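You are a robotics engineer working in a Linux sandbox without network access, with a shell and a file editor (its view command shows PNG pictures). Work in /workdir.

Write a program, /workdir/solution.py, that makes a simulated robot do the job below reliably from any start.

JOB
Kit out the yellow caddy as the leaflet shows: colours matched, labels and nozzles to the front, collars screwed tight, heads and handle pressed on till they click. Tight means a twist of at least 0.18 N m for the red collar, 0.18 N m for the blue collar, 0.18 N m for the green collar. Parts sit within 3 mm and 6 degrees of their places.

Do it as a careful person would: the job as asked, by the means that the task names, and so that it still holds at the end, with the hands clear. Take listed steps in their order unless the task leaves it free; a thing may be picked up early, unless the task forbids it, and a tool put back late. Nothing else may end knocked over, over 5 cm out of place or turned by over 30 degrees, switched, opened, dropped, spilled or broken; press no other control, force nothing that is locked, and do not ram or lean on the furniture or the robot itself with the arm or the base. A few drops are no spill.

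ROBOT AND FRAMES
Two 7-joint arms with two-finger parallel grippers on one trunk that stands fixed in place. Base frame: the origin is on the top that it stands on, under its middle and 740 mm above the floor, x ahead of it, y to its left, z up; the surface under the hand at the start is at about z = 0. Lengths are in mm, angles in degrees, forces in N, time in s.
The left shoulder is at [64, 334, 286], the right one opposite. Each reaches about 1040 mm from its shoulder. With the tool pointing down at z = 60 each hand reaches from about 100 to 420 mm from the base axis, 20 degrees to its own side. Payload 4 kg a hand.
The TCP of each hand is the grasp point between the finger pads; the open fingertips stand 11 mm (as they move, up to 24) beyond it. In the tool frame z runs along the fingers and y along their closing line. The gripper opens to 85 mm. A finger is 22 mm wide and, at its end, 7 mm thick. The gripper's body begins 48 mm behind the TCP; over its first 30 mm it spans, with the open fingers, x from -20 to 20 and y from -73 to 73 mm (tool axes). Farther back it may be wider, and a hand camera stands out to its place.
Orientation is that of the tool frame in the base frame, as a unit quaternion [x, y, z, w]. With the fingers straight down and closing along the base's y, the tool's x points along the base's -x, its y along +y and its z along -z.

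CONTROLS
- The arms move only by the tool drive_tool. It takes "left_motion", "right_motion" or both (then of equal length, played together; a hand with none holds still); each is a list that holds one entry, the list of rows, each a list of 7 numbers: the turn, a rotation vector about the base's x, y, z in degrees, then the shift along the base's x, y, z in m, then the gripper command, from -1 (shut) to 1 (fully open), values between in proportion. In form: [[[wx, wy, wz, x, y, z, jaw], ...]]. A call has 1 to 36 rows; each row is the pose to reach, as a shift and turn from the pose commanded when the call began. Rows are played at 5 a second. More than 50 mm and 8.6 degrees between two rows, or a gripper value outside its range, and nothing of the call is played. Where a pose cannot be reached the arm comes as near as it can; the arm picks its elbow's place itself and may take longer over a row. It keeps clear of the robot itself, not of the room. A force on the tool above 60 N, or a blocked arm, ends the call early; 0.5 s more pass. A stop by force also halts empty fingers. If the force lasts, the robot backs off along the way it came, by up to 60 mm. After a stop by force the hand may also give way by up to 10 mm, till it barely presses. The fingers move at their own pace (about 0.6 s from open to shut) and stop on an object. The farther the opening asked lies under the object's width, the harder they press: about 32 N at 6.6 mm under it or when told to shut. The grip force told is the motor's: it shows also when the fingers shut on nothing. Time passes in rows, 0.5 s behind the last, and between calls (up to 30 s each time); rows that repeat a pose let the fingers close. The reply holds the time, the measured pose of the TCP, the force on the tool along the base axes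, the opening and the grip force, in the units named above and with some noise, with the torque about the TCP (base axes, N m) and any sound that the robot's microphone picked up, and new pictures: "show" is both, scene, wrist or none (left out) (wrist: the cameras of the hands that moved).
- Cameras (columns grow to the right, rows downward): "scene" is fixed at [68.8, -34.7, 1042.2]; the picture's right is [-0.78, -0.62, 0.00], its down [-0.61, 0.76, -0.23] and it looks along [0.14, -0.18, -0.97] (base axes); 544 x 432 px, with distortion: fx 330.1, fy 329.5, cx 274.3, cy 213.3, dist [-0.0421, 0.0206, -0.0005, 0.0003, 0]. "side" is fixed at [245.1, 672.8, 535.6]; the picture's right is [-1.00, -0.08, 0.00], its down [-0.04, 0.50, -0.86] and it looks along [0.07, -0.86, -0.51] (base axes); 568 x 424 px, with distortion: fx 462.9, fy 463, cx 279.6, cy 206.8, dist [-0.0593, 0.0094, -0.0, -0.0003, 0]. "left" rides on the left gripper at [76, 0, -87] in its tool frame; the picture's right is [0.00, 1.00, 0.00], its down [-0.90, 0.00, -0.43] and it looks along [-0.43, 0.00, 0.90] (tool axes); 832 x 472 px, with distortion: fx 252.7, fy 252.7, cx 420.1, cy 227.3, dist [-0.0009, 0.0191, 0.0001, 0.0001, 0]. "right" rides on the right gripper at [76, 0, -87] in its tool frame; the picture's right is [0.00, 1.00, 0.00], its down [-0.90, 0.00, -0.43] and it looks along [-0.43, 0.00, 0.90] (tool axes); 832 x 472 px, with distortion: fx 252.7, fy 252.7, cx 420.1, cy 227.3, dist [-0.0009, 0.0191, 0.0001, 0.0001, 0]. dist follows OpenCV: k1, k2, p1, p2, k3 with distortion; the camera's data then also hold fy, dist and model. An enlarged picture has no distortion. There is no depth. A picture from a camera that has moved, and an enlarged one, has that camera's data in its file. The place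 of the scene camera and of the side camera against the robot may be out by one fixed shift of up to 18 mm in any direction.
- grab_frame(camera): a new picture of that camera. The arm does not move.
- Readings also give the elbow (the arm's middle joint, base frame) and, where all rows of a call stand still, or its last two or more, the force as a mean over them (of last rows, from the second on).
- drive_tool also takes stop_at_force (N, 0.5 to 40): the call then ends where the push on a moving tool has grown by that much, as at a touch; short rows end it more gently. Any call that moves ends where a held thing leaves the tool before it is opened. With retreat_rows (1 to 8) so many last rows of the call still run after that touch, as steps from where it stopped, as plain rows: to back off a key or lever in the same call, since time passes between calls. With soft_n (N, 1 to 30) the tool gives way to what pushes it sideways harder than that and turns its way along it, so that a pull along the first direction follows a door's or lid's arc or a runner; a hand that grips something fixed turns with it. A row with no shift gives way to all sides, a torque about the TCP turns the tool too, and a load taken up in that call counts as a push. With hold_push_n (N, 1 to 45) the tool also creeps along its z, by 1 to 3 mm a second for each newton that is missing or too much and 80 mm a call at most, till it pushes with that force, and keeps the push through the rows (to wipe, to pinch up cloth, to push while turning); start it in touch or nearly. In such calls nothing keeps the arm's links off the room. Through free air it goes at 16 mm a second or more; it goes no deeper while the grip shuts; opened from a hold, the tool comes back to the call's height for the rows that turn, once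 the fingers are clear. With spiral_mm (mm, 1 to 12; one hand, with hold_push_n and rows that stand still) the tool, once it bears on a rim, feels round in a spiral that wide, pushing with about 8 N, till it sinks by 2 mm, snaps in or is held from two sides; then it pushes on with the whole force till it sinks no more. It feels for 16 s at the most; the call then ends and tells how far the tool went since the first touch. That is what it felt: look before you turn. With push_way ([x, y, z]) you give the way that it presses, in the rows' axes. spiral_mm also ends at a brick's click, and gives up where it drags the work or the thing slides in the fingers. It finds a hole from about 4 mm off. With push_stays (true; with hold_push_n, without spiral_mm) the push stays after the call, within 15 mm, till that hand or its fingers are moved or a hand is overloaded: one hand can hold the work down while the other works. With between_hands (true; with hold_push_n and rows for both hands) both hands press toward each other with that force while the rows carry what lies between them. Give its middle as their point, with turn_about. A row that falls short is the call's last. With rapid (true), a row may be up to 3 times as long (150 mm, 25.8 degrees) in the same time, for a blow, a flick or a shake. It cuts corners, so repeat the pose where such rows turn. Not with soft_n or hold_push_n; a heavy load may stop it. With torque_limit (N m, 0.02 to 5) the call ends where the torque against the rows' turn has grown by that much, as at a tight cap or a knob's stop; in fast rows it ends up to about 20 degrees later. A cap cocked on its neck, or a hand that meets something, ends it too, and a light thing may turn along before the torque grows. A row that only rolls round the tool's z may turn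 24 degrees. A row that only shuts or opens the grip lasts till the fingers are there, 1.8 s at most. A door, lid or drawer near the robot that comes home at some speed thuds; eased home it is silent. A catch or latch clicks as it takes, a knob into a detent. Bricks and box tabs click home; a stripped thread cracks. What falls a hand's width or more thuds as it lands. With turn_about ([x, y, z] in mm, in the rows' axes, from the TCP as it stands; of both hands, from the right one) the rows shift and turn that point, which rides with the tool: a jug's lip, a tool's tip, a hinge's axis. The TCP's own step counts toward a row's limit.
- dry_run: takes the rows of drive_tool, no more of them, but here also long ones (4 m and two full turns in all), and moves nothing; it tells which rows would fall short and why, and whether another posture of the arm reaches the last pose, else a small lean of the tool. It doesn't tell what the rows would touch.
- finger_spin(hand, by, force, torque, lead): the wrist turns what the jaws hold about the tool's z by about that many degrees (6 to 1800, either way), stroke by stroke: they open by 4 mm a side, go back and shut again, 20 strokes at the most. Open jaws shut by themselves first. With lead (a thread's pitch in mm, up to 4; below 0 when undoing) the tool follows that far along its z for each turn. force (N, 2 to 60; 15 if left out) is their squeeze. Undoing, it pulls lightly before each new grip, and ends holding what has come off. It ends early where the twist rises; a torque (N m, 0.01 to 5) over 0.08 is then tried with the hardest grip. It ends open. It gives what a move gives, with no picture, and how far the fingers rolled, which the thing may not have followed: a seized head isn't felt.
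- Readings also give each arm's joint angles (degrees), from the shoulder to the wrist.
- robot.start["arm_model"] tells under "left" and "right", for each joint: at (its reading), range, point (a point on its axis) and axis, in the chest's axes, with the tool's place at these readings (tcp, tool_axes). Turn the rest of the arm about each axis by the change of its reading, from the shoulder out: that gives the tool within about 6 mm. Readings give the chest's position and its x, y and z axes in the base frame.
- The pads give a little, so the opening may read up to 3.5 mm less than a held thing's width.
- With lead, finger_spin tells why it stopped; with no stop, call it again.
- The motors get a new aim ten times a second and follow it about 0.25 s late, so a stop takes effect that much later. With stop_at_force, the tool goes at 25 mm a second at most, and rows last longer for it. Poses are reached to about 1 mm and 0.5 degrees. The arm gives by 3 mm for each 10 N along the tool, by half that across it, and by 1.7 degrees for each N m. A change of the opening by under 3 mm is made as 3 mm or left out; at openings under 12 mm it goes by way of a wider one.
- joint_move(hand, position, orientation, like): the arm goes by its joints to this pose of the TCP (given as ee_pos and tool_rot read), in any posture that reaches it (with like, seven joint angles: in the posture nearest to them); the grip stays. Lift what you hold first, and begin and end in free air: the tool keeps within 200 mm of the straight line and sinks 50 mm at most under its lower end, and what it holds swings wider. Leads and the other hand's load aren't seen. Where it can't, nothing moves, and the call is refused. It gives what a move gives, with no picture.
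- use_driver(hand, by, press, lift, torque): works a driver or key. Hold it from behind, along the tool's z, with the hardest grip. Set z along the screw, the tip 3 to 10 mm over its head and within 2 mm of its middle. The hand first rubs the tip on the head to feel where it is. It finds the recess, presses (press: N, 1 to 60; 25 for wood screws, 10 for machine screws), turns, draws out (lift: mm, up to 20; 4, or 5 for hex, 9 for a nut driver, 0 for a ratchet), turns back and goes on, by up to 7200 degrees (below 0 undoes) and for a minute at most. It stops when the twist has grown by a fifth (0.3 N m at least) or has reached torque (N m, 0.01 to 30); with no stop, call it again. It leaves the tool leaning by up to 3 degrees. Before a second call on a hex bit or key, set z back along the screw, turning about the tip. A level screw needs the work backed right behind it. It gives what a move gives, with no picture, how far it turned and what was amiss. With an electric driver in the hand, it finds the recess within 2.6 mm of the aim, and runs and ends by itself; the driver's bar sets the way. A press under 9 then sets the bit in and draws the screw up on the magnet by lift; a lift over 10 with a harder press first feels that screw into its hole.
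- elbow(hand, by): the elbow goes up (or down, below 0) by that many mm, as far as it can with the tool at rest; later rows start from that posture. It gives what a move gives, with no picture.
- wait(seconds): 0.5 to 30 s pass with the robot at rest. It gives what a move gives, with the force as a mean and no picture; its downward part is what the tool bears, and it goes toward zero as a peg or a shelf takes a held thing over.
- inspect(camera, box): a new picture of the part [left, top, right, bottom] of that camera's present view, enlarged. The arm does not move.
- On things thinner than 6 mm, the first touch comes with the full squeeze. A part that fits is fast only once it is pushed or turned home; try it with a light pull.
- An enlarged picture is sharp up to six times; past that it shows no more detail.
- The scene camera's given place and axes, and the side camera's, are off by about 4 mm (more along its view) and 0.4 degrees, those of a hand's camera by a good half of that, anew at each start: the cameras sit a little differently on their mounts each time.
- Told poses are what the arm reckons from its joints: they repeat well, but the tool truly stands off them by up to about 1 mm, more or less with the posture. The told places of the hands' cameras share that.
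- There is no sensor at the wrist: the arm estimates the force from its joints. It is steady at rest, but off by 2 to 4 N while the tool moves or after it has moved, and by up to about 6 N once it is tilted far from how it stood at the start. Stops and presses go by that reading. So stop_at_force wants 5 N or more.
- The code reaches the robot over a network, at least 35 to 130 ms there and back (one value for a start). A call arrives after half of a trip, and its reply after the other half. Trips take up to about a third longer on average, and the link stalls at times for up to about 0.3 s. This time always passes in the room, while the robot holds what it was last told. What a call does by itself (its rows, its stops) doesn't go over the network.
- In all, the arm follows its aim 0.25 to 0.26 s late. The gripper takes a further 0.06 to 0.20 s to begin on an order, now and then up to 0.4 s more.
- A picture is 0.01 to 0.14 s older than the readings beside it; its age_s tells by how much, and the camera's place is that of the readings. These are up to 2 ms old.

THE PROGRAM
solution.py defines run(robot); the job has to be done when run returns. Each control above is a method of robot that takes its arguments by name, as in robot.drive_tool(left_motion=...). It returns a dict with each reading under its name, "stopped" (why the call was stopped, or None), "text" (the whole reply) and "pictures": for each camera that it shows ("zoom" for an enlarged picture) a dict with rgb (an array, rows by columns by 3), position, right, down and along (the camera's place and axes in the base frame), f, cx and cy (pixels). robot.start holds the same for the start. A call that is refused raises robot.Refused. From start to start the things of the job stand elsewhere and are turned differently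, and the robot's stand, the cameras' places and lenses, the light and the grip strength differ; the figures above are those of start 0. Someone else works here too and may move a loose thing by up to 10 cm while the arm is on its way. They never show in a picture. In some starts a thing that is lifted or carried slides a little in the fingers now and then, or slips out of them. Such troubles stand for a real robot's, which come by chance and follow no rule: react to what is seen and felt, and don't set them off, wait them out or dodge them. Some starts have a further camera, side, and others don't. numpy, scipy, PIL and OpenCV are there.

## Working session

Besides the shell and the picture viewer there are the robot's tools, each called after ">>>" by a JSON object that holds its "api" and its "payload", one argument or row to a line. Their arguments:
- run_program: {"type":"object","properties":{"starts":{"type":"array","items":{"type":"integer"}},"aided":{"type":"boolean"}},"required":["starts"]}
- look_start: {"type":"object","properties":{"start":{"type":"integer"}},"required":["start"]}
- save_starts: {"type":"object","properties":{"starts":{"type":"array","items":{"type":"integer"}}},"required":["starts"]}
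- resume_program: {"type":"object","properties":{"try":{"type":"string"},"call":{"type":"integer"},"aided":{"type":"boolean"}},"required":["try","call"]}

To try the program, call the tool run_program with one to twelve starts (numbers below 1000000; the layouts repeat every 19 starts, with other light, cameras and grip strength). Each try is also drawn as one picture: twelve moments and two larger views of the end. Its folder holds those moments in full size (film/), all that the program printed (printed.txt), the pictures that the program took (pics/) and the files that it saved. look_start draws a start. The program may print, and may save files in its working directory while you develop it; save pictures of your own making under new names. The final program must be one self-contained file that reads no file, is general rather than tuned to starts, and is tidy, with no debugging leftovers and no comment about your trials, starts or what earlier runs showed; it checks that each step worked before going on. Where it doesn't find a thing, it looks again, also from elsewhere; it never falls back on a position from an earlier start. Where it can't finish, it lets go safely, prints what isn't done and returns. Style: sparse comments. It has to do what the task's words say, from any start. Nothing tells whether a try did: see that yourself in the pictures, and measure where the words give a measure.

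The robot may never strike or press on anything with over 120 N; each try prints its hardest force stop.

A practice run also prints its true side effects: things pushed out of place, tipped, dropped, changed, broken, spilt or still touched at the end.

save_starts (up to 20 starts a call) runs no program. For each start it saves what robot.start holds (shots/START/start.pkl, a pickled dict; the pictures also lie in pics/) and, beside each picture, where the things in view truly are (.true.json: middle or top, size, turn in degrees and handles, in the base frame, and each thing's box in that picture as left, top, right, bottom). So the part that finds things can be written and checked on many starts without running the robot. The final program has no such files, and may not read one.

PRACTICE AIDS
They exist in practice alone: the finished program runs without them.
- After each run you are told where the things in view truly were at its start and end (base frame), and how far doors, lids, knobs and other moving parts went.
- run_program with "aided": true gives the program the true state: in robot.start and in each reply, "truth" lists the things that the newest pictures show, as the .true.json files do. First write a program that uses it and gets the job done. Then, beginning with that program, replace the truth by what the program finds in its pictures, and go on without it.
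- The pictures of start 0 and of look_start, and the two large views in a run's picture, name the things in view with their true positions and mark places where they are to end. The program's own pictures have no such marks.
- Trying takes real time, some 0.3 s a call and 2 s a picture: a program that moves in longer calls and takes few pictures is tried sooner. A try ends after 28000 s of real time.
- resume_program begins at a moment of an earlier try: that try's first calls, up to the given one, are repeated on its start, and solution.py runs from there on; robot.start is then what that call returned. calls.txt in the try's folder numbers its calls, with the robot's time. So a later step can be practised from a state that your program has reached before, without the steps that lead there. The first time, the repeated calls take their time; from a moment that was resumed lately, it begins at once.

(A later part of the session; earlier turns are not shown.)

```bash
cd /workdir && cat src/45_plan.py
```

```text
# ---------------------------------------------------------------- planning

HOVER, SKY = 70.0, 320.0


def distances(points, solids, overhangs=True):
    """From points to the nearest of some rounded boxes; without overhangs, the boxes reach down to the ground."""
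    nearest = np.full(points.shape[:-1], np.inf, np.float32)
    for x, y, z0, z1, hx, hy, r in solids:
        u, v = np.abs(points[..., 0] - x) - hx + r, np.abs(points[..., 1] - y) - hy + r
        flat = np.hypot(np.maximum(u, 0), np.maximum(v, 0)) + np.minimum(np.maximum(u, v), 0) - r
        tall = np.maximum(points[..., 2] - z1, z0 - points[..., 2]) if overhangs else points[..., 2] - z1
        nearest = np.minimum(nearest, np.hypot(np.maximum(flat, 0), np.maximum(tall, 0)) + np.minimum(np.maximum(flat, tall), 0))
    return nearest


def tightness(clearance, margin):
    return 30 * ramp(clearance, margin, 0) ** 2 + (clearance < 1) * (NEVER - 100 * np.minimum(clearance, 1))


@functools.cache
def grasps(kind):
    """The ways to take a part: tool poses in its frame, its widths there, the openings to come with, costs."""
    found = []
    for point, axis, width, depths, cost in kind.grips:
        square = np.eye(4)
        down = -EZ if abs(axis[2]) < 0.5 else EX
        square[:3, :3] = np.c_[np.cross(axis, down), axis, down]
        for rank, depth in enumerate(depths):
            poses = np.array([shift(*point) @ turn(axis, tilt) @ square @ turn(EZ, side) @ shift(z=depth - fingertip(width))
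                              for tilt in np.arange(0, 360, 7.5) for side in (0, 180)])
            for spare, extra in ((16, 0), (8, 25)):
                opening = min(width + spare, WIDEST)
                balls = np.vstack([gripper_balls(width)[24:], *(gripper_balls(opening) - [0, 0, z, 0] for z in (0, 12, 25, 40))])
                clearance = (distances(apply_each(poses, balls[:, :3]), kind.solids) - balls[:, 3]).min(1)
                found += [(pose, width, opening, cost + extra + 12 * rank + tightness(room, 3.5))
                          for pose, room in zip(poses, clearance) if room >= 1]
    return tuple(map(np.array, zip(*found)))


def likenesses(kind, pose):
    """The poses that put a part in the same place, as far as the job is concerned."""
    if kind.round and lean(pose[:3, 2]) > 2:
        pose = pose @ turn(EZ, heading(pose[2]) + 90)
    count = 1 if kind is BOTTLE else kind.turns
    return np.array([pose @ turn(EZ, 360 * k / count) for k in range(count)])


def limb(start, end, radius):
    pose = shift(*start)
    pose[:3, :3] = Rotation.align_vectors([end - start], [EZ])[0].as_matrix()
    return pose, [(0, 0, -radius, np.linalg.norm(end - start) + radius, radius, radius, radius)]


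class Bench:
    """Finds room for the hands among the known things."""

    def __init__(self, hands, things):
        self.hands, self.things = hands, things
        self.ground = np.array([hand.linkage.shoulder[:2] + corner for hand in hands for corner in ((-150, -70), (-150, 70))])
        self.sides = np.array([hand.pose[1, 3] + side for hand in hands for side in (-75, 75)])
        self.fence = np.array([[0.0, 0.0, 0.0]])

    def others(self, *things):
        return [thing for thing in self.things if thing.pose is not None and thing not in things]

    def widen(self):
        """The ground among the job's things is known to be free; what lies beyond is kept at a distance."""
        self.ground = np.vstack([self.ground, *(apply(thing.pose, thing.kind.hull)[:, :2] for thing in self.others())])
        self.fence = ConvexHull(self.ground).equations

    def crowding(self, poses, balls, margin, skip=()):
        """The cost of these balls' nearness to the table, the things and the unknown, at each pose."""
        points, radii = apply_each(poses, balls[:, :3]).astype(np.float32), balls[:, 3]
        cost = tightness((points[..., 2] - radii).min(1), margin)
        low, high = (points - radii[:, None]).min(1) - margin, (points + radii[:, None]).max(1) + margin
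        for thing in self.others(*skip):
            corners = apply(thing.pose, thing.kind.mesh.corners)
            near = (low < corners.max(0)).all(1) & (high > corners.min(0))[:, :2].all(1)
            if near.any():
                away = distances(apply(inverse(thing.pose), points[near]), thing.kind.solids, lean(thing.pose[:3, 2]) > 10)
                cost[near] += tightness((away - radii).min(1), margin)
        beyond = (points[..., :2] @ self.fence[:, :2].T + self.fence[:, 2]).max(2)
        sunk = (np.minimum(1.3 * beyond, 270) + 1.6 * radii - points[..., 2]) * (beyond > 0)
        sides = np.r_[self.sides, self.ground[:, 1]]
        wide = np.maximum(sides.min() - low[:, 1], high[:, 1] - sides.max()) - margin
        return cost + (np.maximum(sunk.max(1), 0) / 8) ** 2 + (np.maximum(wide - 20, 0) / 8) ** 2

    def awkwardness(self, hand, poses, parked=True):
        """The cost of the arm's strain and of the hand's nearness to the rest of the robot, at each pose."""
        other = self.hands[hand is self.hands[0]]
        tool = other.home if parked else other.pose
        parts = [(np.eye(4), [(0, 0, 0, 135, 68, 68, 68), (-25, 0, 0, 900, 60, 50, 40),
                              *((*each.linkage.shoulder[:2], 0, 350, 62, 62, 62) for each in self.hands)]),
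                 (tool, [(0, 0, -370, -90, 65, 65, 65), (0, 0, -100, 35, 35, 85, 10), (60, 0, -185, -65, 55, 62, 20)])]
        if not parked:
            parts += [limb(other.linkage.shoulder, other.elbow, 65), limb(other.elbow, apply(tool, -310 * EZ), 60)]
        balls = gripper_balls(WIDEST)[24:]
        points = apply_each(poses, balls[:, :3])
        cost = hand.linkage.strain(hand.linkage.joints(poses))
        for pose, solids in parts:
            cost += tightness((distances(apply(inverse(pose), points), solids) - balls[:, 3]).min(1), 30)
        return cost

    def tool_costs(self, hand, thing, pose, local, openings, wanted=True):
        """The costs and the tool poses of some grasps of a thing, for each likeness of its pose."""
        tools = likenesses(thing.kind, pose)[:, None] @ local
        tilt = lean(-tools[..., :3, 2])
        cost = (tilt / 8) ** 2 + tilt / 3 + 400 * tools[..., 2, 1] ** 2
        cost += NEVER * ((tilt > 80) | (np.abs(tools[..., 2, 1]) > 0.36) | np.logical_not(wanted))
        lift = shift(z=max(190 - apply(pose, thing.kind.hull)[:, 2].min(), 50))
        for above, back in ((np.eye(4), 0), (lift, 0), (np.eye(4), HOVER)):
            live = cost < NEVER
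            if live.any():
                poses = above @ tools[live] @ shift(z=-back)
                cost[live] += self.awkwardness(hand, poses) + np.abs(hand.linkage.joints(poses) - hand.joints)[:, 6] / 90
        for opening in np.unique(openings):
            balls = np.vstack([gripper_balls(opening), gripper_balls(opening - 8)[:24], gripper_balls(opening) - [0, 0, 30, 0],
                               gripper_balls(WIDEST) - [0, 0, HOVER, 0]])
            live = (cost < NEVER) & (openings == opening)
            if live.any():
                cost[live] += self.crowding(tools[live], balls, 7, [thing])
        return cost, tools

    def grasp_costs(self, hand, thing, pose, wanted=True):
        local, _, openings, _ = grasps(thing.kind)
        cost, tools = self.tool_costs(hand, thing, pose, local, openings, wanted)
        best = cost.argmin(0), np.arange(len(local))
        return cost[best], tools[best]

    def landing(self, hand, goal):
        """The cost of putting what the hand holds at goal, and the turn about goal's z that suits best."""
        cost, tools = self.tool_costs(hand, hand.held, goal, inverse(hand.hold)[None], np.array([min(hand.width + 8, WIDEST)]))
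        return cost.min(), inverse(goal) @ tools[cost.argmin(), 0] @ hand.hold

    def transfer(self, thing, goal, shunned, direct):
        """The best hand, grasp and tool pose to bring a thing to goal, or to a stop from which it can get there."""
        base = grasps(thing.kind)[3]
        picks = {hand: self.grasp_costs(hand, thing, thing.pose) for hand in self.hands}
        for hand, tool in shunned:
            picks[hand][0][np.abs(picks[hand][1] - tool)[:, :3, :3].max((1, 2)) < 0.15] += 60
        ends = {hand: self.grasp_costs(hand, thing, goal)[0] for hand in self.hands}

        def cheapest(puts, extra, stop):
            return min(((cost.min() + extra, hand, cost.argmin(), picks[hand][1][cost.argmin()], stop)
                        for hand in self.hands for cost in [base + picks[hand][0] + puts[hand]]), key=lambda plan: plan[0])

        plans = [cheapest(ends, 0 if direct else NEVER, None)]
        if plans[0][0] > 400:
            for stop in self.stops(thing):
                costs = {hand: self.grasp_costs(hand, thing, stop, np.minimum(picks[hand][0], ends[hand]) < NEVER)[0]
                         for hand in self.hands}
                onward = min((base + costs[hand] + ends[hand]).min() for hand in self.hands)
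                plans.append(cheapest(costs, 50 + onward, stop))
        cost, *plan = min(plans, key=lambda plan: plan[0])
        if cost >= NEVER:
            raise Trouble(f"there is no room to take the {thing.name}")
        return plan

    def stops(self, thing, count=3):
        """Poses in which a thing could be set down on the freest parts of the table."""
        spots = np.array([(x, y, 0.0) for x in range(140, 460, 20) for y in range(-500, 501, 20)])
        room = 25 - (spots[:, :2] @ self.fence[:, :2].T + self.fence[:, 2]).max(1)
        for other in self.others(thing):
            room = np.minimum(room, distances(apply(inverse(other.pose), spots), other.kind.solids) - 30 * (other.kind is CADDY))
        for base in (np.zeros(3), *(hand.linkage.shoulder for hand in self.hands)):
            room = np.minimum(room, np.linalg.norm((spots - base)[:, :2], axis=1) - 110)
        for _ in range(count):
            spot = spots[room.argmax()]
            room[np.linalg.norm(spots - spot, axis=1) < 100] = -np.inf
            for rest in thing.kind.rests[thing.kind.steady]:
                for yaw in range(0, 360, 360 if thing.kind.round and abs(rest[2, 2]) > 0.99 else 30):
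                    pose = upright(*spot, yaw) @ shift(*-apply(rest, thing.kind.mesh.middle)[:2]) @ rest
                    hull = apply(pose, thing.kind.hull)
                    if all(distances(apply(inverse(o.pose), hull), o.kind.solids).min() > 12 for o in self.others(thing)):
                        yield pose

    def route(self, hand, goal):
        """The cost and the poses of the best way across from above the hand to above goal."""
        start, centre = hand.pose, hand.linkage.shoulder[:2] @ [1, 1j]
        balls = gripper_balls(hand.width)
        if hand.held:
            hull = apply(hand.hold, hand.held.kind.hull)
            balls = np.vstack([balls, np.c_[hull, np.full(len(hull), 3)]])
        part = np.linspace(0, 1, 25)
        change = Rotation.from_matrix(goal[:3, :3] @ start[:3, :3].T)
        twist = wrap(2 * heading(change.as_quat()[:1:-1]))
        tipping = Rotation.from_rotvec(np.outer(part, (Rotation.from_euler("z", -twist, degrees=True) * change).as_rotvec()))
        a, b = (pose[:2, 3] @ [1, 1j] - centre for pose in (start, goal))
        tracks = a + part * (b - a), (abs(a) + part * (abs(b) - abs(a))) * np.exp(1j * (np.angle(a) + part * np.angle(b / a)))
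        hang = [pose[2, 3] - (apply(pose, balls[:, :3])[:, 2] - balls[:, 3]).min() for pose in (start, goal)]
        routes = []
        for yaw, track, level in itertools.product((twist, twist - np.copysign(360, twist)), tracks, (0, 120, 170, 200, 225, 250, 285)):
            poses = np.array([turn(EZ, yaw * t) for t in part])
            poses[:, :3, :3] = poses[:, :3, :3] @ tipping.as_matrix() @ start[:3, :3]
            heights = np.maximum([start[2, 3], goal[2, 3]], np.add(hang, level))
            poses[:, :3, 3] = np.c_[(track + centre).real, (track + centre).imag, np.linspace(*heights, len(part))]
            rolls = np.unwrap(np.r_[hand.joints[6], hand.linkage.joints(poses)[:, 6]], period=360)
            if np.abs(rolls).max() <= max(186, abs(rolls[1])):
                cost = self.awkwardness(hand, poses[1:], False).max() + 3 * self.crowding(poses, balls, 40, [hand.held]).max()
                routes.append((cost + heights.sum() / 100 + abs(yaw) / 20, poses))
        return min(routes, key=lambda route: route[0], default=(np.inf, None))

    def viewpoint(self, point, bearing):
        """A hand and a pose from which it sees a point from about that side."""
        tries = list(itertools.product((200, 140), (0, -25, 25, -50, 50, -90, 90), (0, -70, 70, -100, 100), (0, -15, 15)))
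        poses = np.array([shift(*point[:2]) @ turn(EZ, bearing + aside) @ shift(away)
                          @ pointing_down(0, 0, SKY, yaw, tilt) @ shift(-LENS[0, 3]) for away, aside, yaw, tilt in tries])
        cost = np.array([(200 - away) / 3 + (aside / 8) ** 2 + abs(tilt) for away, aside, _, tilt in tries])
        cost += self.crowding(poses, gripper_balls(WIDEST), 40)
        costs = np.array([cost + self.awkwardness(hand, poses) + NEVER * bool(self.hands[hand is self.hands[0]].held)
                          + np.abs(hand.linkage.joints(poses) - hand.joints)[:, 6] / 15
                          + np.linalg.norm(poses[:, :3, 3] - hand.pose[:3, 3], axis=1) / 40 for hand in self.hands])
        which, best = np.unravel_index(costs.argmin(), costs.shape)
        if costs[which, best] > 400:
            raise Trouble("no hand can look there")
        return self.hands[which], poses[best]
```

```bash
cd /workdir && cat src/50_look.py src/55_job.py
```

```text
# ---------------------------------------------------------------- moving about and looking

BENCH_LOW, BENCH_HIGH = np.array([-40, -680]), np.array([620, 700])


def raised(pose, height):
    return shift(z=max(height - pose[2, 3], 0)) @ pose


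def toppled(thing):
    return thing.pose is None or lean(thing.pose[:3, 2]) > 15


class Lookout:
    """Moves the hands about and keeps track of where the things are."""

    def __init__(self, robot):
        self.robot = robot
        self.hands = self.left, self.right = Hand(robot, "left"), Hand(robot, "right")
        self.caddy, self.rack = Thing("caddy", CADDY, "yellow"), Thing("parts tray", RACK, "dark")
        self.parts = []
        for name, kind, z in (("bottle", BOTTLE, 0), ("dip tube", TUBE, 140), ("collar", COLLAR, 124), ("head", HEAD, 145.5)):
            self.parts += [Thing(f"{colour} {name}", kind, "white" if kind is TUBE else colour,
                                 seat=shift(k * PITCH, FRONT_ROW, FLOOR + z), base=base)
                           for k, colour, base in zip((-1, 0, 1), COLOURS, self.parts[-3:] or [self.caddy] * 3)]
        for name, kind, colour, k in (("brush", BRUSH, "orange", -1), ("pumice block", PUMICE, "speckled", 1),
                                      ("handle", HANDLE, "dark", 0)):
            self.parts.append(Thing(name, kind, colour, seat=shift(k * PITCH, BACK_ROW, FLOOR), base=self.caddy))
        self.bench = Bench(self.hands, [self.caddy, self.rack, *self.parts])
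        self.labelled = set()

    def of(self, *kinds):
        return [thing for kind in kinds for thing in self.bench.things if thing.kind is kind]

    def goal(self, thing):
        return self.caddy.pose @ thing.seat

    def cross(self, hand, goal):
        """Up, across and down to goal; by the joints where the arm needs a new posture."""
        cost, poses = self.bench.route(hand, goal)
        twisted = abs(hand.joints[2]) > 25 and gap(hand.pose, goal)[0] > 150
        if not hand.held and (cost >= NEVER or twisted):
            hand.follow(line(hand.pose, raised(hand.pose, SKY), 35))
            try:
                hand.swing(raised(goal, SKY))
            except self.robot.Refused:
                hand.swing(hand.home)
                hand.swing(raised(goal, SKY))
            if goal[2, 3] < SKY:
                hand.follow(line(hand.pose, goal, 20))
        elif cost >= NEVER:
            raise Trouble(f"there is no way to carry the {hand.held.name}")
        else:
            length, angle = np.sum([gap(a, b) for a, b in zip(poses, poses[1:])], axis=0)
            marks = np.linspace(0, len(poses) - 1.001, int(max(length / 35, angle / 7.5)) + 2)
            across = [nudged(poses[int(m)], m % 1 * difference(poses[int(m)], poses[int(m) + 1])) for m in marks]
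            hand.follow([*line(hand.pose, poses[0], 25), *across, poses[-1], *line(poses[-1], goal, 20)])

    def travel(self, hand, goal):
        other = self.hands[hand is self.left]
        if max(gap(other.pose, other.home)) > 15:
            self.cross(other, other.home)
        if max(gap(hand.pose, goal)) > 12:
            self.cross(hand, goal)
        else:
            hand.settle(goal, 1.5)

    def survey(self):
        """Looks over the bench with both hands, finds the things and works out how the cameras sit."""
        views = {hand: hand.panorama() for hand in self.hands}
        for hand, pose in ((self.left, pointing_down(400, 40, 420, 180)), (self.right, pointing_down(340, -280, 400, 90)),
                           (self.right, self.right.home), (self.left, pointing_down(220, 100, 400, -140, -10)),
                           (self.left, pointing_down(400, 0, 420, 0, -12)), (self.left, self.left.home)):
            hand.follow(line(hand.pose, raised(hand.pose, 350), 35))
            hand.swing(pose)
            views[hand] += hand.panorama()
        both = views[self.left] + views[self.right]
        rest = CADDY, COLLAR, RACK, HEAD, RACK, TUBE, HANDLE, BOTTLE, BRUSH, PUMICE
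        for kinds in ((), (CADDY,), rest, rest):
            for thing in self.of(*kinds):
                if thing.pose is None:
                    self.spot(thing, both)
            level = [thing for thing in self.bench.others() if lean(thing.pose[:3, 2]) < 0.1]
            self.left.mount, self.right.mount = calibrate(list(views.values()), level)
        self.spread()
        for thing in self.of(CADDY, RACK):
            self.find(thing)

    def spread(self):
        self.bench.widen()
        side = np.clip(self.bench.ground[:, 1].max() + 20, self.left.linkage.shoulder[1], 540)
        self.left.home = pointing_down(340, side, 420, 0, -10)

    def spot(self, thing, views, near=None, reach=300):
        """Searches pictures for a thing. Tells whether it was found."""
        others = self.bench.others(thing, *(part for part in self.parts if part.aboard and thing is self.caddy))
        guesses = []
        if thing is self.rack:
            guesses = [upright(*head.pose[:2, 3], 0, heading(head.pose[:, 0])) @ shift(k * RACK_PITCH, 20)
                       for head in others if head.kind is HEAD for k in (-1, 0, 1)]
            collars = [other.pose[:2, 3] for other in others if other.kind is COLLAR]
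            guesses += [upright(*a, 0, heading(b - a)) @ inverse(shift(*place))
                        for a, b in itertools.permutations(collars, 2) for place in HOLDERS[COLLAR][:2]]
        elif self.rack.pose is not None:
            guesses = [self.rack.pose @ shift(*place, RACK_TOP) @ thing.kind.rests[0] for place in HOLDERS.get(thing.kind, ())]
            guesses = [pose for pose in guesses if all(gap(pose, other.pose)[0] > 15 for other in others)]
        if near is not None and thing.seat is not None:
            guesses += [shift(z=z) @ self.goal(thing) for z in (0, 8, 16)]
        score, match = best_match(thing, guesses, views, others)
        if score < 1.15 * SURE:
            low, high = BENCH_LOW, BENCH_HIGH
            if near is not None:
                low, high = np.maximum(low, near[:2] - reach), np.minimum(high, near[:2] + reach)
            score, match = max((score, match), search(thing, views, others, low, high), key=lambda pair: pair[0])
        if score < SURE:
            return False
        self.note(thing, match.pose)
        self.read_label(thing, views)
        return True

    def note(self, thing, pose):
        if thing.pose is None or max(gap(thing.pose, pose)) > 15:
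            self.labelled.discard(thing)
        if thing is self.caddy and thing.pose is not None:
            for part in self.parts:
                if part.aboard:
                    part.pose = pose @ inverse(thing.pose) @ part.pose
        thing.pose = pose
        if thing.seat is not None and self.caddy.pose is not None:
            x, y, z = apply(inverse(self.goal(thing)), pose[:3, 3])
            thing.aboard = np.hypot(x, y) < 7 and -6 < z < 22 and lean(pose[:3, 2]) < 15

    def confirm(self, thing, views, play=SLIDING):
        """Tells whether a thing is about where it was, and notes just where."""
        others = self.bench.others(thing)

        def tried(guess):
            match = fitted(guess, views, others, play, widths=(3, 1.5, 0.8, 0.5))
            return support(match, views, others), match

        score, match = tried(thing)
        if score < CLEAR and not thing.aboard:
            score, match = first([(score + 0.04, match), *map(tried, neighbours(thing)[:-1])], 1)[0]
        if score >= SURE:
            self.note(thing, match.pose)
        return score >= SURE

    def look(self, point, bearing, radius=None):
        """Pictures of a point from about that side; none where no hand gets there."""
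        try:
            hand, pose = self.bench.viewpoint(point, bearing)
        except Trouble:
            return []
        self.travel(hand, pose)
        if not hand.held:
            hand.grip(WIDEST)
        return [hand.snap(point, radius)] if radius else hand.panorama()

    def find(self, thing, again=False):
        """Looks for a thing round where it was last seen, then all over the bench."""
        if thing.pose is not None and not again:
            return
        near = thing.last_seen if thing.pose is None else thing.middle
        places = [np.array([x, y, 0]) for y in (0, -300, 300) for x in (170, 380)]
        for place in places if near is None else [near, *sorted(places, key=lambda p: np.linalg.norm(p - near))]:
            views = []
            for bearing in (60, -60, 180):
                views += self.look(place * [1, 1, 0], bearing)
                if len(views) > 3 and self.spot(thing, views, place):
                    return self.spread()
        raise Trouble(f"the {thing.name} is nowhere to be seen")

    def read_label(self, bottle, views):
        """Turns a bottle's pose so that its label is on -y. Gives the bearing of the side seen least."""
        if bottle.kind is not BOTTLE or toppled(bottle):
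            return None
        sides = [bottle.moved(bottle.pose @ turn(EZ, yaw)) for yaw in (0, 90, 180, 270)]
        coloured, seen = np.transpose([tint(side, views, self.bench.others(bottle), LABEL) for side in sides])
        share = coloured / (seen + 0.1)
        if share.max() > max(0.3, 2.5 * np.sort(share)[-2]):
            bottle.pose = sides[share.argmax()].pose
            self.labelled.add(bottle)
        return heading(-sides[(seen - 3 * coloured).argmin()].pose[:, 1])

    def find_label(self, bottle):
        views = []
        for _ in range(6):
            bearing = self.read_label(bottle, views)
            if bearing is None or bottle in self.labelled:
                return
            views += self.look(bottle.middle, bearing + 30 * (len(views) < 2), 110)
            if views and not self.confirm(bottle, views[-1:]):
                bottle.lose()
                raise Trouble(f"the {bottle.name} is no longer where it was")
        raise Trouble(f"the label of the {bottle.name} is not to be seen")

    def glance(self, hand, view):
        """Checks on the loose things in a picture. Tells whether one has been moved."""
        views, moved = [view], False
        for thing in self.bench.others(self.rack, hand.held):
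            others = self.bench.others(thing)
            if thing.aboard or views[0].shows(apply(thing.pose, thing.kind.hull), others).mean() < 0.5:
                continue
            if support(fitted(thing, views[:1], others, SLIDING / 4, widths=(2, 1)), views[:1], others) < 0.85 * SURE:
                views[1:] = views[1:] or hand.panorama()
                before = thing.moved(thing.pose), thing in self.labelled
                if self.spot(thing, views, thing.middle, 140) and np.linalg.norm(thing.middle - before[0].middle) > 8:
                    moved = True
                else:
                    self.note(thing, before[0].pose)
                    self.labelled |= {thing} if before[1] else set()
        return moved


# ---------------------------------------------------------------- the job

STEPS = (BOTTLE,), (TUBE,), (COLLAR,), (HEAD,), (BRUSH, PUMICE), (HANDLE,)
# Heights above its seat at which a part meets what takes it, and at which it rests before it is made fast.
ENTRY = {BOTTLE: (31, 0), TUBE: (128, 0), COLLAR: (46, 8), HEAD: (25, 16), BRUSH: (33, 0), PUMICE: (33, 0), HANDLE: (45, 10)}
TWIST = 0.3
IN_HAND = np.array([4, 0.5, 4, 0.3, 6, 0.3])
IN_SEAT = np.array([0.4, 0.4, 4, 0.3, 0.3, 6])


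class Job(Lookout):

    def __init__(self, robot):
        super().__init__(robot)
        self.origin = None

    def take(self, thing, direct):
        """Grasps a thing. Gives the hand, and where to set the thing down if it doesn't go straight to its seat."""
        shunned = []
        for _ in range(6):
            self.find(thing)
            self.find_label(thing)
            ready = direct and (thing.kind is not BOTTLE or thing in self.labelled)
            hand, number, tool, stop = self.bench.transfer(thing, self.goal(thing), shunned, ready)
            _, width, opening, _ = (column[number] for column in grasps(thing.kind))
            planned, hover, views = thing.pose, tool @ shift(z=-HOVER), []
            if gap(hand.pose, hover)[0] > 80:
                self.travel(hand, raised(hover, 280))
                hand.grip(WIDEST)
                views.append(hand.snap(thing.middle, 200))
                if self.glance(hand, views[0]):
                    continue
            self.travel(hand, hover)
            hand.grip(WIDEST)
            close = [hand.snap(apply(tool, 25 * EZ), 50 + min(thing.kind.mesh.radius, 80) / 2)]
            if lean(thing.pose[:3, 2]) > 5:
                self.confirm(thing, views + close, FREE / 3)
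            if not self.confirm(thing, close):
                thing.lose()
                continue
            if max(gap(planned, thing.pose)) > 5:
                continue
            tool = thing.pose @ inverse(planned) @ tool
            hand.grip(opening)
            hand.settle(tool @ shift(z=-HOVER), 1.5)
            if not hand.feel(tool, 12) and gap(hand.pose, tool)[0] < 4:
                hand.settle(tool, 1)
                hand.grip(0)
                if abs(hand.width - width) < 2.5 + width / 20:
                    hand.held, hand.hold, self.origin = thing, self.centred(hand, thing, tool), thing.pose
                    return hand, stop
                hand.grip(opening)
            shunned.append((hand, tool))
            self.back_off(hand)
        raise Trouble(f"the {thing.name} could not be taken")

    @staticmethod
    def centred(hand, thing, tool):
        """Where a thing lies in the tool's frame once the jaws have squared it up."""
        hold = inverse(tool) @ thing.pose
        return nudged(np.eye(4), difference(np.eye(4), inverse(hand.pose) @ tool) * [1, 0, 1, 0, 1, 0]) @ hold

    @staticmethod
    def back_off(hand):
        hand.follow(line(hand.pose, hand.pose @ shift(z=-HOVER), 12))

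    def let_go(self, hand):
        hand.held = None
        hand.grip(hand.width + 12)
        self.back_off(hand)

    @staticmethod
    def lift(hand):
        hand.held.aboard = False
        hand.follow(line(hand.pose, shift(z=ENTRY[hand.held.kind][0] + 20) @ hand.pose, 12))

    def check_hold(self, hand, view):
        """Sees how the thing lies in the fingers now."""
        thing = hand.held

        def tried(slide, tilt):
            guess = thing.moved(shift(z=-slide) @ view.tool @ shift(z=10) @ turn(EY, tilt) @ shift(z=-10) @ hand.hold)
            match = fitted(guess, [view], [], IN_HAND, view.tool @ shift(z=10), (2.5, 1.5, 0.8, 0.4))
            return support(match, [view], []) * (0.92 if slide or tilt else 1), match

        score, match = first([tried(*slip) for slip in itertools.product((0, 6, 14), (0, -10, 10, -22, 22))], 1)[0]
        if score > SURE:
            hand.hold = inverse(view.tool) @ match.pose
            thing.pose = match.pose

    def line_up(self, hand, place, height):
        """Brings the held thing over its seat, or over another place. Gives the tool's pose there."""
        thing = hand.held
        for _ in range(4):
            goal = self.goal(thing) if place is None else place
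            cost, spin = self.bench.landing(hand, goal)
            if cost >= NEVER + 300:
                raise Trouble(f"the {thing.name} lies badly in the fingers")
            self.travel(hand, shift(z=height) @ goal @ spin @ inverse(hand.hold))
            views = [hand.snap(apply(hand.pose, 35 * EZ), 55)]
            self.check_hold(hand, views[0])
            if place is None:
                views.append(hand.snap(goal[:3, 3] * [1, 1, 0], 130))
                if not self.confirm(self.caddy, views):
                    self.find(self.caddy, again=True)
                    continue
                goal = self.goal(thing)
                if thing.base is not self.caddy and self.confirm(thing.base, views, SLIDING / 10):
                    goal[:2, 3] = thing.base.pose[:2, 3]
            tool = goal @ spin @ inverse(hand.hold)
            if max(gap(hand.pose, shift(z=height) @ tool)) < 5:
                return tool
        raise Trouble(f"the {thing.name} could not be lined up")

    def lower(self, hand, place=None):
        """Lowers the held thing till it rests on its seat, or at another place."""
        thing = hand.held
        mouth, loose = ENTRY[thing.kind] if place is None else (ENTRY[thing.kind][0] * (place[2, 2] > 0.9), 0)
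        for attempt in range(3):
            tool = self.line_up(hand, place, mouth + 28)
            hand.settle(shift(z=mouth + 7) @ tool)
            hand.feel(shift(z=loose - 4) @ tool, 7)
            if hand.pose[2, 3] > tool[2, 3] + loose + 4 and attempt:
                hand.play([hand.pose] * 2, hold_push_n=8, spiral_mm=4, push_way=[0, 0, -1])
                hand.feel(shift(z=tool[2, 3] + loose - 4 - hand.pose[2, 3]) @ hand.pose, 7)
            if hand.pose[2, 3] < tool[2, 3] + loose + (4 if loose else 10):
                thing.aboard = place is None
                return
            hand.follow(line(hand.pose, raised(hand.pose, tool[2, 3] + mouth + 28), 10))
        raise Trouble(f"the {thing.name} does not go in")

    def screw(self, hand):
        collar, hand.held = hand.held, None
        if collar.fast:
            # It went tight above its seat: back it off so that the thread takes anew.
            hand.read(self.robot.finger_spin(hand=hand.side, by=-400, force=30, torque=1.5 * TWIST, lead=-4))
        for _ in range(2):
            reply = hand.read(self.robot.finger_spin(hand=hand.side, by=1200, force=20, torque=TWIST, lead=4))
            if reply["stopped"]:
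                break
        hand.jaw, collar.pose, collar.fast = hand.width, self.goal(collar), "torque asked" in (reply["stopped"] or "")
        self.back_off(hand)

    def press(self, hand):
        """Presses a part home as it is held, and where that is not enough, with the shut fingertips."""
        thing = hand.held
        thing.fast = hand.push(25) or thing.fast
        self.let_go(hand)
        if not thing.fast and lean(-hand.pose[:3, 2]) < 25:
            hand.grip(0)
            top = apply(self.goal(thing), thing.kind.mesh.high * EZ)
            tool = shift(*top - apply(hand.pose, fingertip(0) * EZ)) @ hand.pose
            hand.settle(shift(z=30) @ tool, 1)
            hand.feel(shift(z=-4) @ tool, 7)
            thing.fast = hand.push(45) or hand.pose[2, 3] < tool[2, 3] + 2
            self.back_off(hand)

    def sits_right(self, thing):
        return any(distance < 3 and (angle < 5 or thing.kind.round and lean(thing.pose[:3, 2]) < 5)
                   for goal in likenesses(thing.kind, self.goal(thing)) for distance, angle in [gap(thing.pose, goal)])

    def inspect(self, thing, views):
        """Measures how a part sits in the caddy. Tells whether it is seen there."""
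        others, goal = self.bench.others(thing), self.goal(thing)
        guesses = [thing.moved(shift(z=z) @ goal) for z in sorted({0, 5, ENTRY[thing.kind][1]})]
        matches = [fitted(guess, views, others, IN_SEAT, goal, (2.5, 1.5, 0.8, 0.5)) for guess in guesses]
        score, match = first([(support(match, views, others) - 0.01 * k, match) for k, match in enumerate(matches)], 1)[0]
        if score >= SURE:
            thing.pose = match.pose
        return score >= SURE

    def install(self, thing):
        """Brings a part to its seat, makes it fast and checks it, or gets it one grasp nearer to that."""
        self.find(thing)
        self.find_label(thing)
        if not (thing.fast and self.sits_right(thing)):
            hand, stop = self.take(thing, True)
            if thing.aboard and ENTRY[thing.kind][1] and stop is None:
                goal = shift(z=thing.pose[2, 3] - self.goal(thing)[2, 3]) @ self.goal(thing)
                hand.settle(min(likenesses(thing.kind, goal), key=lambda pose: gap(pose, thing.pose)[1]) @ inverse(hand.hold), 1.5)
            else:
                self.lift(hand)
                self.lower(hand, stop)
            if not thing.aboard or (thing.kind is COLLAR and lean(-hand.pose[:3, 2]) > 3):
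                return self.let_go(hand)
            {COLLAR: self.screw, HEAD: self.press, HANDLE: self.press}.get(thing.kind, self.let_go)(hand)
            hand.grip(WIDEST)
            views = [hand.snap(apply(hand.pose, (HOVER + 30) * EZ), radius) for radius in (60, 130)]
            self.confirm(self.caddy, views)
            if not self.inspect(thing, views):
                return thing.lose()
        thing.done = thing.fast and self.sits_right(thing)

    def make_room(self, thing):
        """Sets a thing aside where the finished sprayers would leave no room to take it."""
        self.find(thing)
        later = copy.copy(self.bench)
        later.things = [self.caddy, self.rack, *(part.moved(self.goal(part)) for part in self.of(BOTTLE, HEAD))]
        if min(later.grasp_costs(hand, thing, thing.pose)[0].min() for hand in self.hands) > 100:
            hand, stop = self.take(thing, False)
            self.lift(hand)
            self.lower(hand, stop)
            self.let_go(hand)

    def review(self, things):
        """Looks at the caddy from its front and checks some of its parts once more."""
        front = heading(-self.caddy.pose[:, 1])
        views = [view for aside in (25, -25) for view in self.look(self.caddy.middle + 70 * EZ, front + aside, 170)]
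        if self.confirm(self.caddy, views):
            for thing in things:
                if self.inspect(thing, views):
                    self.read_label(thing, views)
                    thing.done = self.sits_right(thing)

    def recover(self):
        """Puts down what a hand still holds and gets the hands clear."""
        for hand in self.hands:
            if hand.held and not hand.held.aboard:
                places = [self.origin, *self.bench.stops(hand.held)]
                place = min(places, key=lambda place: self.bench.landing(hand, place)[0])
                if not self.attempt(self.lower, hand, place) and hand.held:
                    drop = apply(hand.held.pose, hand.held.kind.hull)[:, 2].min()
                    self.attempt(hand.feel, shift(z=-drop - 3) @ hand.pose, 7)
            if hand.held:
                self.attempt(self.let_go, hand)
            if hand.pose[2, 3] < SKY - 10:
                self.attempt(hand.follow, line(hand.pose, raised(hand.pose, SKY), 15))

    def attempt(self, action, *arguments):
        try:
            action(*arguments)
        except (Trouble, self.robot.Refused) as trouble:
            print(f"Setback: {trouble}")
            return False
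        return True

    def step(self, things):
        """Installs the parts of one step of the leaflet, the handiest first. Tells whether all are done."""
        tries = dict.fromkeys(things, 0)

        def rank(thing):
            return tries[thing], np.inf if toppled(thing) else np.linalg.norm(thing.middle - self.caddy.middle)

        while pending := [thing for thing in things if not thing.done and tries[thing] < 7]:
            thing = min(pending, key=rank)
            tries[thing] += 1
            if not self.attempt(self.install, thing):
                self.recover()
        return all(thing.done for thing in things)

    def work(self):
        self.survey()
        for kinds in STEPS:
            if TUBE in kinds:
                for thing in self.of(BRUSH, PUMICE):
                    if not self.attempt(self.make_room, thing):
                        self.recover()
            things = self.of(*kinds)
            if self.step(things) and kinds[0] in (BOTTLE, HEAD, HANDLE):
                self.attempt(self.review, things)
                self.step(things)
            if not all(thing.done for thing in things):
                return


def run(robot):
    job = Job(robot)
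    try:
        job.attempt(job.work)
    finally:
        job.recover()
        for hand in job.hands:
            job.attempt(job.cross, hand, hand.home)
    left = [thing.name for thing in job.parts if not thing.done]
    print("Not done: " + ", ".join(left) if left else "The caddy is kitted out.")
```

```bash
cd /workdir && cat src/00_head.py src/20_arm.py src/40_hand.py dev/plantest.py dev/pl.py
```

```text
"""Kits out the cleaning caddy: bottles, dip tubes, collars, heads, brush, pumice block, handle.

Lengths are in mm and angles in degrees. A pose is a 4 x 4 matrix in the base frame.
"""
import copy
import functools
import itertools

import cv2
import numpy as np
from scipy import ndimage
from scipy.spatial import ConvexHull
from scipy.spatial.transform import Rotation

EX, EY, EZ = np.eye(3)
COLOURS = ("red", "blue", "green")
NEVER = 1e4


class Trouble(Exception):
    """A step did not work."""


# ---------------------------------------------------------------- poses

def wrap(angle, period=360.0):
    return (angle + period / 2) % period - period / 2


def unit(v):
    return v / np.maximum(np.linalg.norm(v, axis=-1, keepdims=True), 1e-9)


def shift(x=0.0, y=0.0, z=0.0):
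    pose = np.eye(4)
    pose[:3, 3] = x, y, z
    return pose


def turn(axis, angle=1.0):
    pose = np.eye(4)
    pose[:3, :3] = cv2.Rodrigues(np.radians(np.asarray(axis, float) * angle))[0]
    return pose


def inverse(pose):
    return np.linalg.inv(pose)


def apply(pose, points):
    return np.asarray(points, float) @ pose[:3, :3].T + pose[:3, 3]


def apply_each(poses, points):
    return points @ poses[:, :3, :3].transpose(0, 2, 1) + poses[:, None, :3, 3]


def nudged(pose, step):
    """Shifts by step[:3] and turns about the pose's own origin by step[3:], in outer axes."""
    out = pose.copy()
    out[:3, :3] = turn(step[3:])[:3, :3] @ pose[:3, :3]
    out[:3, 3] += step[:3]
    return out


def difference(a, b):
    """The step that nudges a into b."""
    spin = Rotation.from_matrix(b[:3, :3] @ a[:3, :3].T).as_rotvec(degrees=True)
    return np.r_[b[:3, 3] - a[:3, 3], spin]


def gap(a, b):
    step = difference(a, b)
    return np.linalg.norm(step[:3]), np.linalg.norm(step[3:])


def heading(v):
    return np.degrees(np.arctan2(v[1], v[0]))


def lean(v):
    return np.degrees(np.arccos(np.clip(v[..., 2], -1, 1)))


def upright(x, y, z=0.0, yaw=0.0):
    return shift(x, y, z) @ turn(EZ, yaw)


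def pointing_down(x, y, z, yaw, tilt=0.0):
    """A tool pose with its camera toward yaw; tilt swings the fingers toward the camera's side."""
    return upright(x, y, z, yaw) @ turn(EX, 180) @ turn(EY, tilt)


def line(start, goal, pace):
    """Poses along the straight way, pace apart at most."""
    step = difference(start, goal)
    count = int(max(np.linalg.norm(step[:3]) / pace, np.linalg.norm(step[3:]) / 7.5)) + 1
    return [nudged(start, step * (k + 1) / count) for k in range(count)]


# ---------------------------------------------------------------- kinematics

class Linkage:
    """One arm's joints, taken from the robot's own model."""

    def __init__(self, model, chest):
        back, points, axes = chest, [], []
        for point, axis, angle in zip(np.array(model["point"]), np.array(model["axis"]), model["at"]):
            points.append(apply(back, point))
            axes.append(back[:3, :3] @ axis)
            back = back @ shift(*point) @ turn(axis, -angle) @ shift(*-point)
        tool = shift(*model["tcp"])
        tool[:3, :3] = Rotation.from_matrix(np.transpose(model["tool_axes"])).as_matrix()
        self.points, self.axes, self.tool = np.array(points), unit(np.array(axes)), back @ tool
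        self.low, self.high = np.transpose(model["range"])
        self.signs = np.sign(self.axes.sum(1))
        self.shoulder = np.r_[points[0][:2], points[1][2]]
        self.lengths = np.diff([points[1][2], points[3][2], points[5][2], self.tool[2, 3]])

    def joints(self, poses):
        """The joint angles that reach these poses with the elbow up."""
        upper, fore, hand = self.lengths
        wrist = poses[:, :3, 3] - hand * poses[:, :3, 2] - self.shoulder
        span = np.linalg.norm(wrist, axis=1)
        bend = np.arccos(np.clip((span ** 2 - upper ** 2 - fore ** 2) / (2 * upper * fore), -1, 1))
        swing = np.arctan2(wrist[:, 1], wrist[:, 0])
        bow = np.arccos(wrist[:, 2] / span) - np.arctan2(fore * np.sin(bend), upper + fore * np.cos(bend))
        forearm = Rotation.from_euler("ZY", np.c_[swing, bow + bend]).inv().as_matrix()
        rest = forearm @ poses[:, :3, :3] @ self.tool[:3, :3].T
        side = np.where(rest[:, 0, 2] < 0, -1, 1)
        angles = (swing, bow, 0 * bow, bend, np.arctan2(side * rest[:, 1, 2], side * rest[:, 0, 2]),
                  side * np.arccos(np.clip(rest[:, 2, 2], -1, 1)), np.arctan2(side * rest[:, 2, 1], -side * rest[:, 2, 0]))
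        return np.degrees(np.transpose(angles)) * self.signs

    def strain(self, joints):
        """A cost that grows toward the joints' limits."""
        spare = np.minimum(joints - self.low - [40, 5, 0, 12, 0, 3, -6], self.high - joints - [40, 5, 0, 1.5, 0, 2, -6])
        cost = 20 * (ramp(spare, np.array([30, 10, 1, 8, 1, 6, 30]), 0) ** 2).sum(-1) + (joints[..., 4] / 25) ** 2
        return cost + NEVER * (spare.min(-1) < 0)


# ---------------------------------------------------------------- the hands

class Hand:
    def __init__(self, robot, side):
        self.robot, self.side = robot, side
        chest = shift(*robot.start["chest position"])
        self.linkage = Linkage(robot.start["arm_model"][side], chest)
        self.held = self.hold = None
        self.read(robot.start)
        self.jaw = min(self.width, WIDEST)
        self.picture = robot.start["pictures"].get(side) or robot.grab_frame(camera=side)["pictures"][side]
        self.lens = inverse(self.pose) @ camera_pose(self.picture)
        self.mount, self.cast = np.eye(4), colour_cast(self.picture["rgb"])
        self.home = pointing_down(370, self.linkage.shoulder[1], 420, 0, -10)

    def read(self, reply):
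        self.pose = shift(*reply[f"{self.side}_ee_pos"])
        self.pose[:3, :3] = Rotation.from_quat(reply[f"{self.side}_tool_rot"]).as_matrix()
        self.width, self.joints, self.elbow, self.force = (
            np.array(reply[f"{self.side}_{name}"], float) for name in ("width", "joint angles", "elbow", "force"))
        if self.held and self.width < 5:
            thing, self.held = self.held, None
            thing.lose(self.pose[:3, 3])
            raise Trouble(f"the {thing.name} slipped out")
        if self.held:
            self.held.pose = self.pose @ self.hold
        return reply

    def play(self, poses, start=None, **options):
        steps = [difference(self.pose if start is None else start, pose) for pose in poses]
        rows = [[*step[3:].tolist(), *(step[:3] / 1000).tolist(), float(2 * self.jaw / WIDEST - 1)] for step in steps]
        return self.read(self.robot.drive_tool(**{f"{self.side}_motion": [rows]}, **options))

    def follow(self, poses):
        """Goes through poses in free air."""
        start = self.pose
        for part in np.array_split(np.array(poses), 1 + (len(poses) - 1) // 22):
            reply = self.play(part, start)
            start = part[-1]
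            if reply["stopped"] or max(gap(self.pose, start)) > 8:
                raise Trouble(f"the {self.side} hand fell short ({reply['stopped']})")

    def settle(self, goal, within=0.5):
        for _ in range(2):
            distance, angle = gap(self.pose, goal)
            if distance < within and angle < 0.6 * within:
                break
            self.play(line(self.pose, goal, 10))

    def feel(self, goal, force, pace=5.0):
        """Goes slowly toward goal. Tells whether it touched something."""
        return bool(self.play(line(self.pose, goal, max(pace, gap(self.pose, goal)[0] / 35)), stop_at_force=force)["stopped"])

    def push(self, force):
        """Presses down, then eases off. Tells whether something clicked."""
        replies = [self.play([self.pose] * rows, hold_push_n=newtons, push_way=[0, 0, -1]) for newtons, rows in ((force, 8), (4, 5))]
        return any(sound in reply["text"] for reply in replies for sound in ("snap", "click"))

    def swing(self, goal):
        self.read(self.robot.joint_move(
            hand=self.side, position=goal[:3, 3].tolist(), like=self.linkage.joints(goal[None])[0].tolist(),
            orientation=Rotation.from_matrix(goal[:3, :3]).as_quat().tolist()))

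    def grip(self, width):
        self.jaw = min(width, WIDEST)
        if abs(self.jaw - self.width) > 2:
            self.play([self.pose])

    def enlarge(self, left, top, width):
        height, full = self.picture["rgb"].shape[:2]
        size = np.round(np.array([full, height]) * np.clip(width / full, 1 / 6, 1))
        corner = np.clip(np.round([left, top]), 0, [full, height] - size)
        box = np.r_[corner, corner + size].astype(int).tolist()
        picture = self.robot.inspect(camera=self.side, box=box)["pictures"]["zoom"]
        return View(picture, camera_pose(picture) @ inverse(self.lens), self.width, self.mount, self.cast)

    def snap(self, point, radius):
        """A picture of what lies within radius of a point."""
        x, y, z = apply(inverse(self.pose @ self.lens), point)
        scale = self.picture["f"] / max(z, 50)
        return self.enlarge(self.picture["cx"] + scale * (x - 1.76 * radius), self.picture["cy"] + scale * (y - radius),
                            scale * 3.52 * radius)

    def panorama(self):
        full = self.picture["rgb"].shape[1]
        return [self.enlarge(left * full, top * full, 0.53 * full) for left, top in ((0, 0), (0.47, 0), (0.235, 0.24))]
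exec(open('/workdir/dev/pl.py').read())
def sim(job,t,direct,out):
    park(job)
    for k in range(3):
        try: h,n,tool,stop=job.bench.transfer(t,job.goal(t),[],direct)
        except Trouble as e: out.append('!!'+str(e)); break
        c0=job.bench.grasp_costs(h,t,t.pose)[0][n]
        h.held,h.hold,h.width=t,inverse(tool)@t.pose,grasps(t.kind)[1][n]; h.pose=shift(z=ENTRY[t.kind][0]+20)@tool; h.joints=h.linkage.joints(h.pose[None])[0]
        g=job.goal(t) if stop is None else stop
        c,spin=job.bench.landing(h,g); rc,P=job.bench.route(h,shift(z=ENTRY[t.kind][0]+28)@g@spin@inverse(h.hold)); h.held=None; t.pose=g
        if max(c0,c,rc)>60 or lean(-tool[:3,2])>24 or grasps(t.kind)[3][n]>40 or stop is not None: out.append(f'{t.name}:{h.side[0]} t{lean(-tool[:3,2]):.0f} w{h.width:.0f} {c0:.0f}/{rc:.0f}/{c:.0f}'+(' STOP'+POSE(stop) if stop is not None else ''))
        park(job)
        if stop is None or not direct: break
for s in map(int,sys.argv[1:]):
    job,_=world(s); out=[]; t0=time.time()
    for kinds in STEPS:
        if TUBE in kinds:
            job.take=lambda t,d:(sim(job,t,d,out),None); job.lift=job.lower=job.let_go=lambda *a:0
            for t in job.of(BRUSH,PUMICE): job.make_room(t)
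        for t in sorted(job.of(*kinds),key=lambda t:np.inf if toppled(t) else np.linalg.norm(t.middle-job.caddy.middle)):
            sim(job,t,True,out); t.pose=job.goal(t)
    print(s,'%.0fs'%(time.time()-t0),'; '.join(out),flush=True)
exec(open('/workdir/dev/shape.py').read())
import sys,time
def POSE(p): return '(%.0f %.0f %.0f|%.0f %.0f)' % (*p[:3, 3], heading(p[:, 0]), lean(-p[:3, 2]))
class R: pass
def world(s,upto=None):
    r=R(); r.start=pickle.load(open(f'/workdir/shots/{s}/start.pkl','rb')); job=Job(r); T=truethings(s)
    for t in job.bench.things:
        x=[x for x in T if x.kind is t.kind and x.colour==t.colour][0]; T.remove(x); t.pose=x.pose
        if getattr(x,'tilt',0)>20: t.pose=pickle.load(open(f'/workdir/dev/poses/poses_{s+19}','rb'))[job.bench.things.index(t)]
    job.spread(); park(job)
    for t in job.parts if upto else []:
        if t.name==upto: return job,t
        t.pose=job.goal(t); t.aboard=t.done=True
    return job,None
def park(job):
    for h in job.hands: h.pose=h.home; h.joints=h.linkage.joints(h.pose[None])[0]; h.elbow=h.linkage.shoulder+[0,0,420]
def top(job,tools=(),k=.5):
    im=np.full((int(700*k),int(1300*k),3),255,np.uint8); P=lambda p:np.int32(np.c_[650-p[...,1].ravel(),600-p[...,0].ravel()]*k)
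    C={'red':(0,0,255),'blue':(255,0,0),'green':(0,160,0),'yellow':(0,200,230),'orange':(0,128,255)}
    for t in job.bench.others():
        for x,y,z0,z1,hx,hy,r in t.kind.solids:
            cv2.polylines(im,[cv2.convexHull(P(apply(t.pose,np.vstack([ring(hx,hy,max(r,.1),z) for z in(z0,z1)])+[x,y,0])))],True,C.get(t.colour,(80,80,80)))
    for c,r in ((np.zeros(3),68),*((h.linkage.shoulder,62) for h in job.hands)): cv2.circle(im,P(c)[0].tolist(),int(r*k),(0,0,0),2)
    cv2.polylines(im,[cv2.convexHull(P(job.bench.ground))],True,(200,200,200))
    for tl in tools:
        for b in gripper_balls(60): cv2.circle(im,P(apply(tl,b[:3]))[0].tolist(),int(b[3]*k),(255,0,255))
    return im
```

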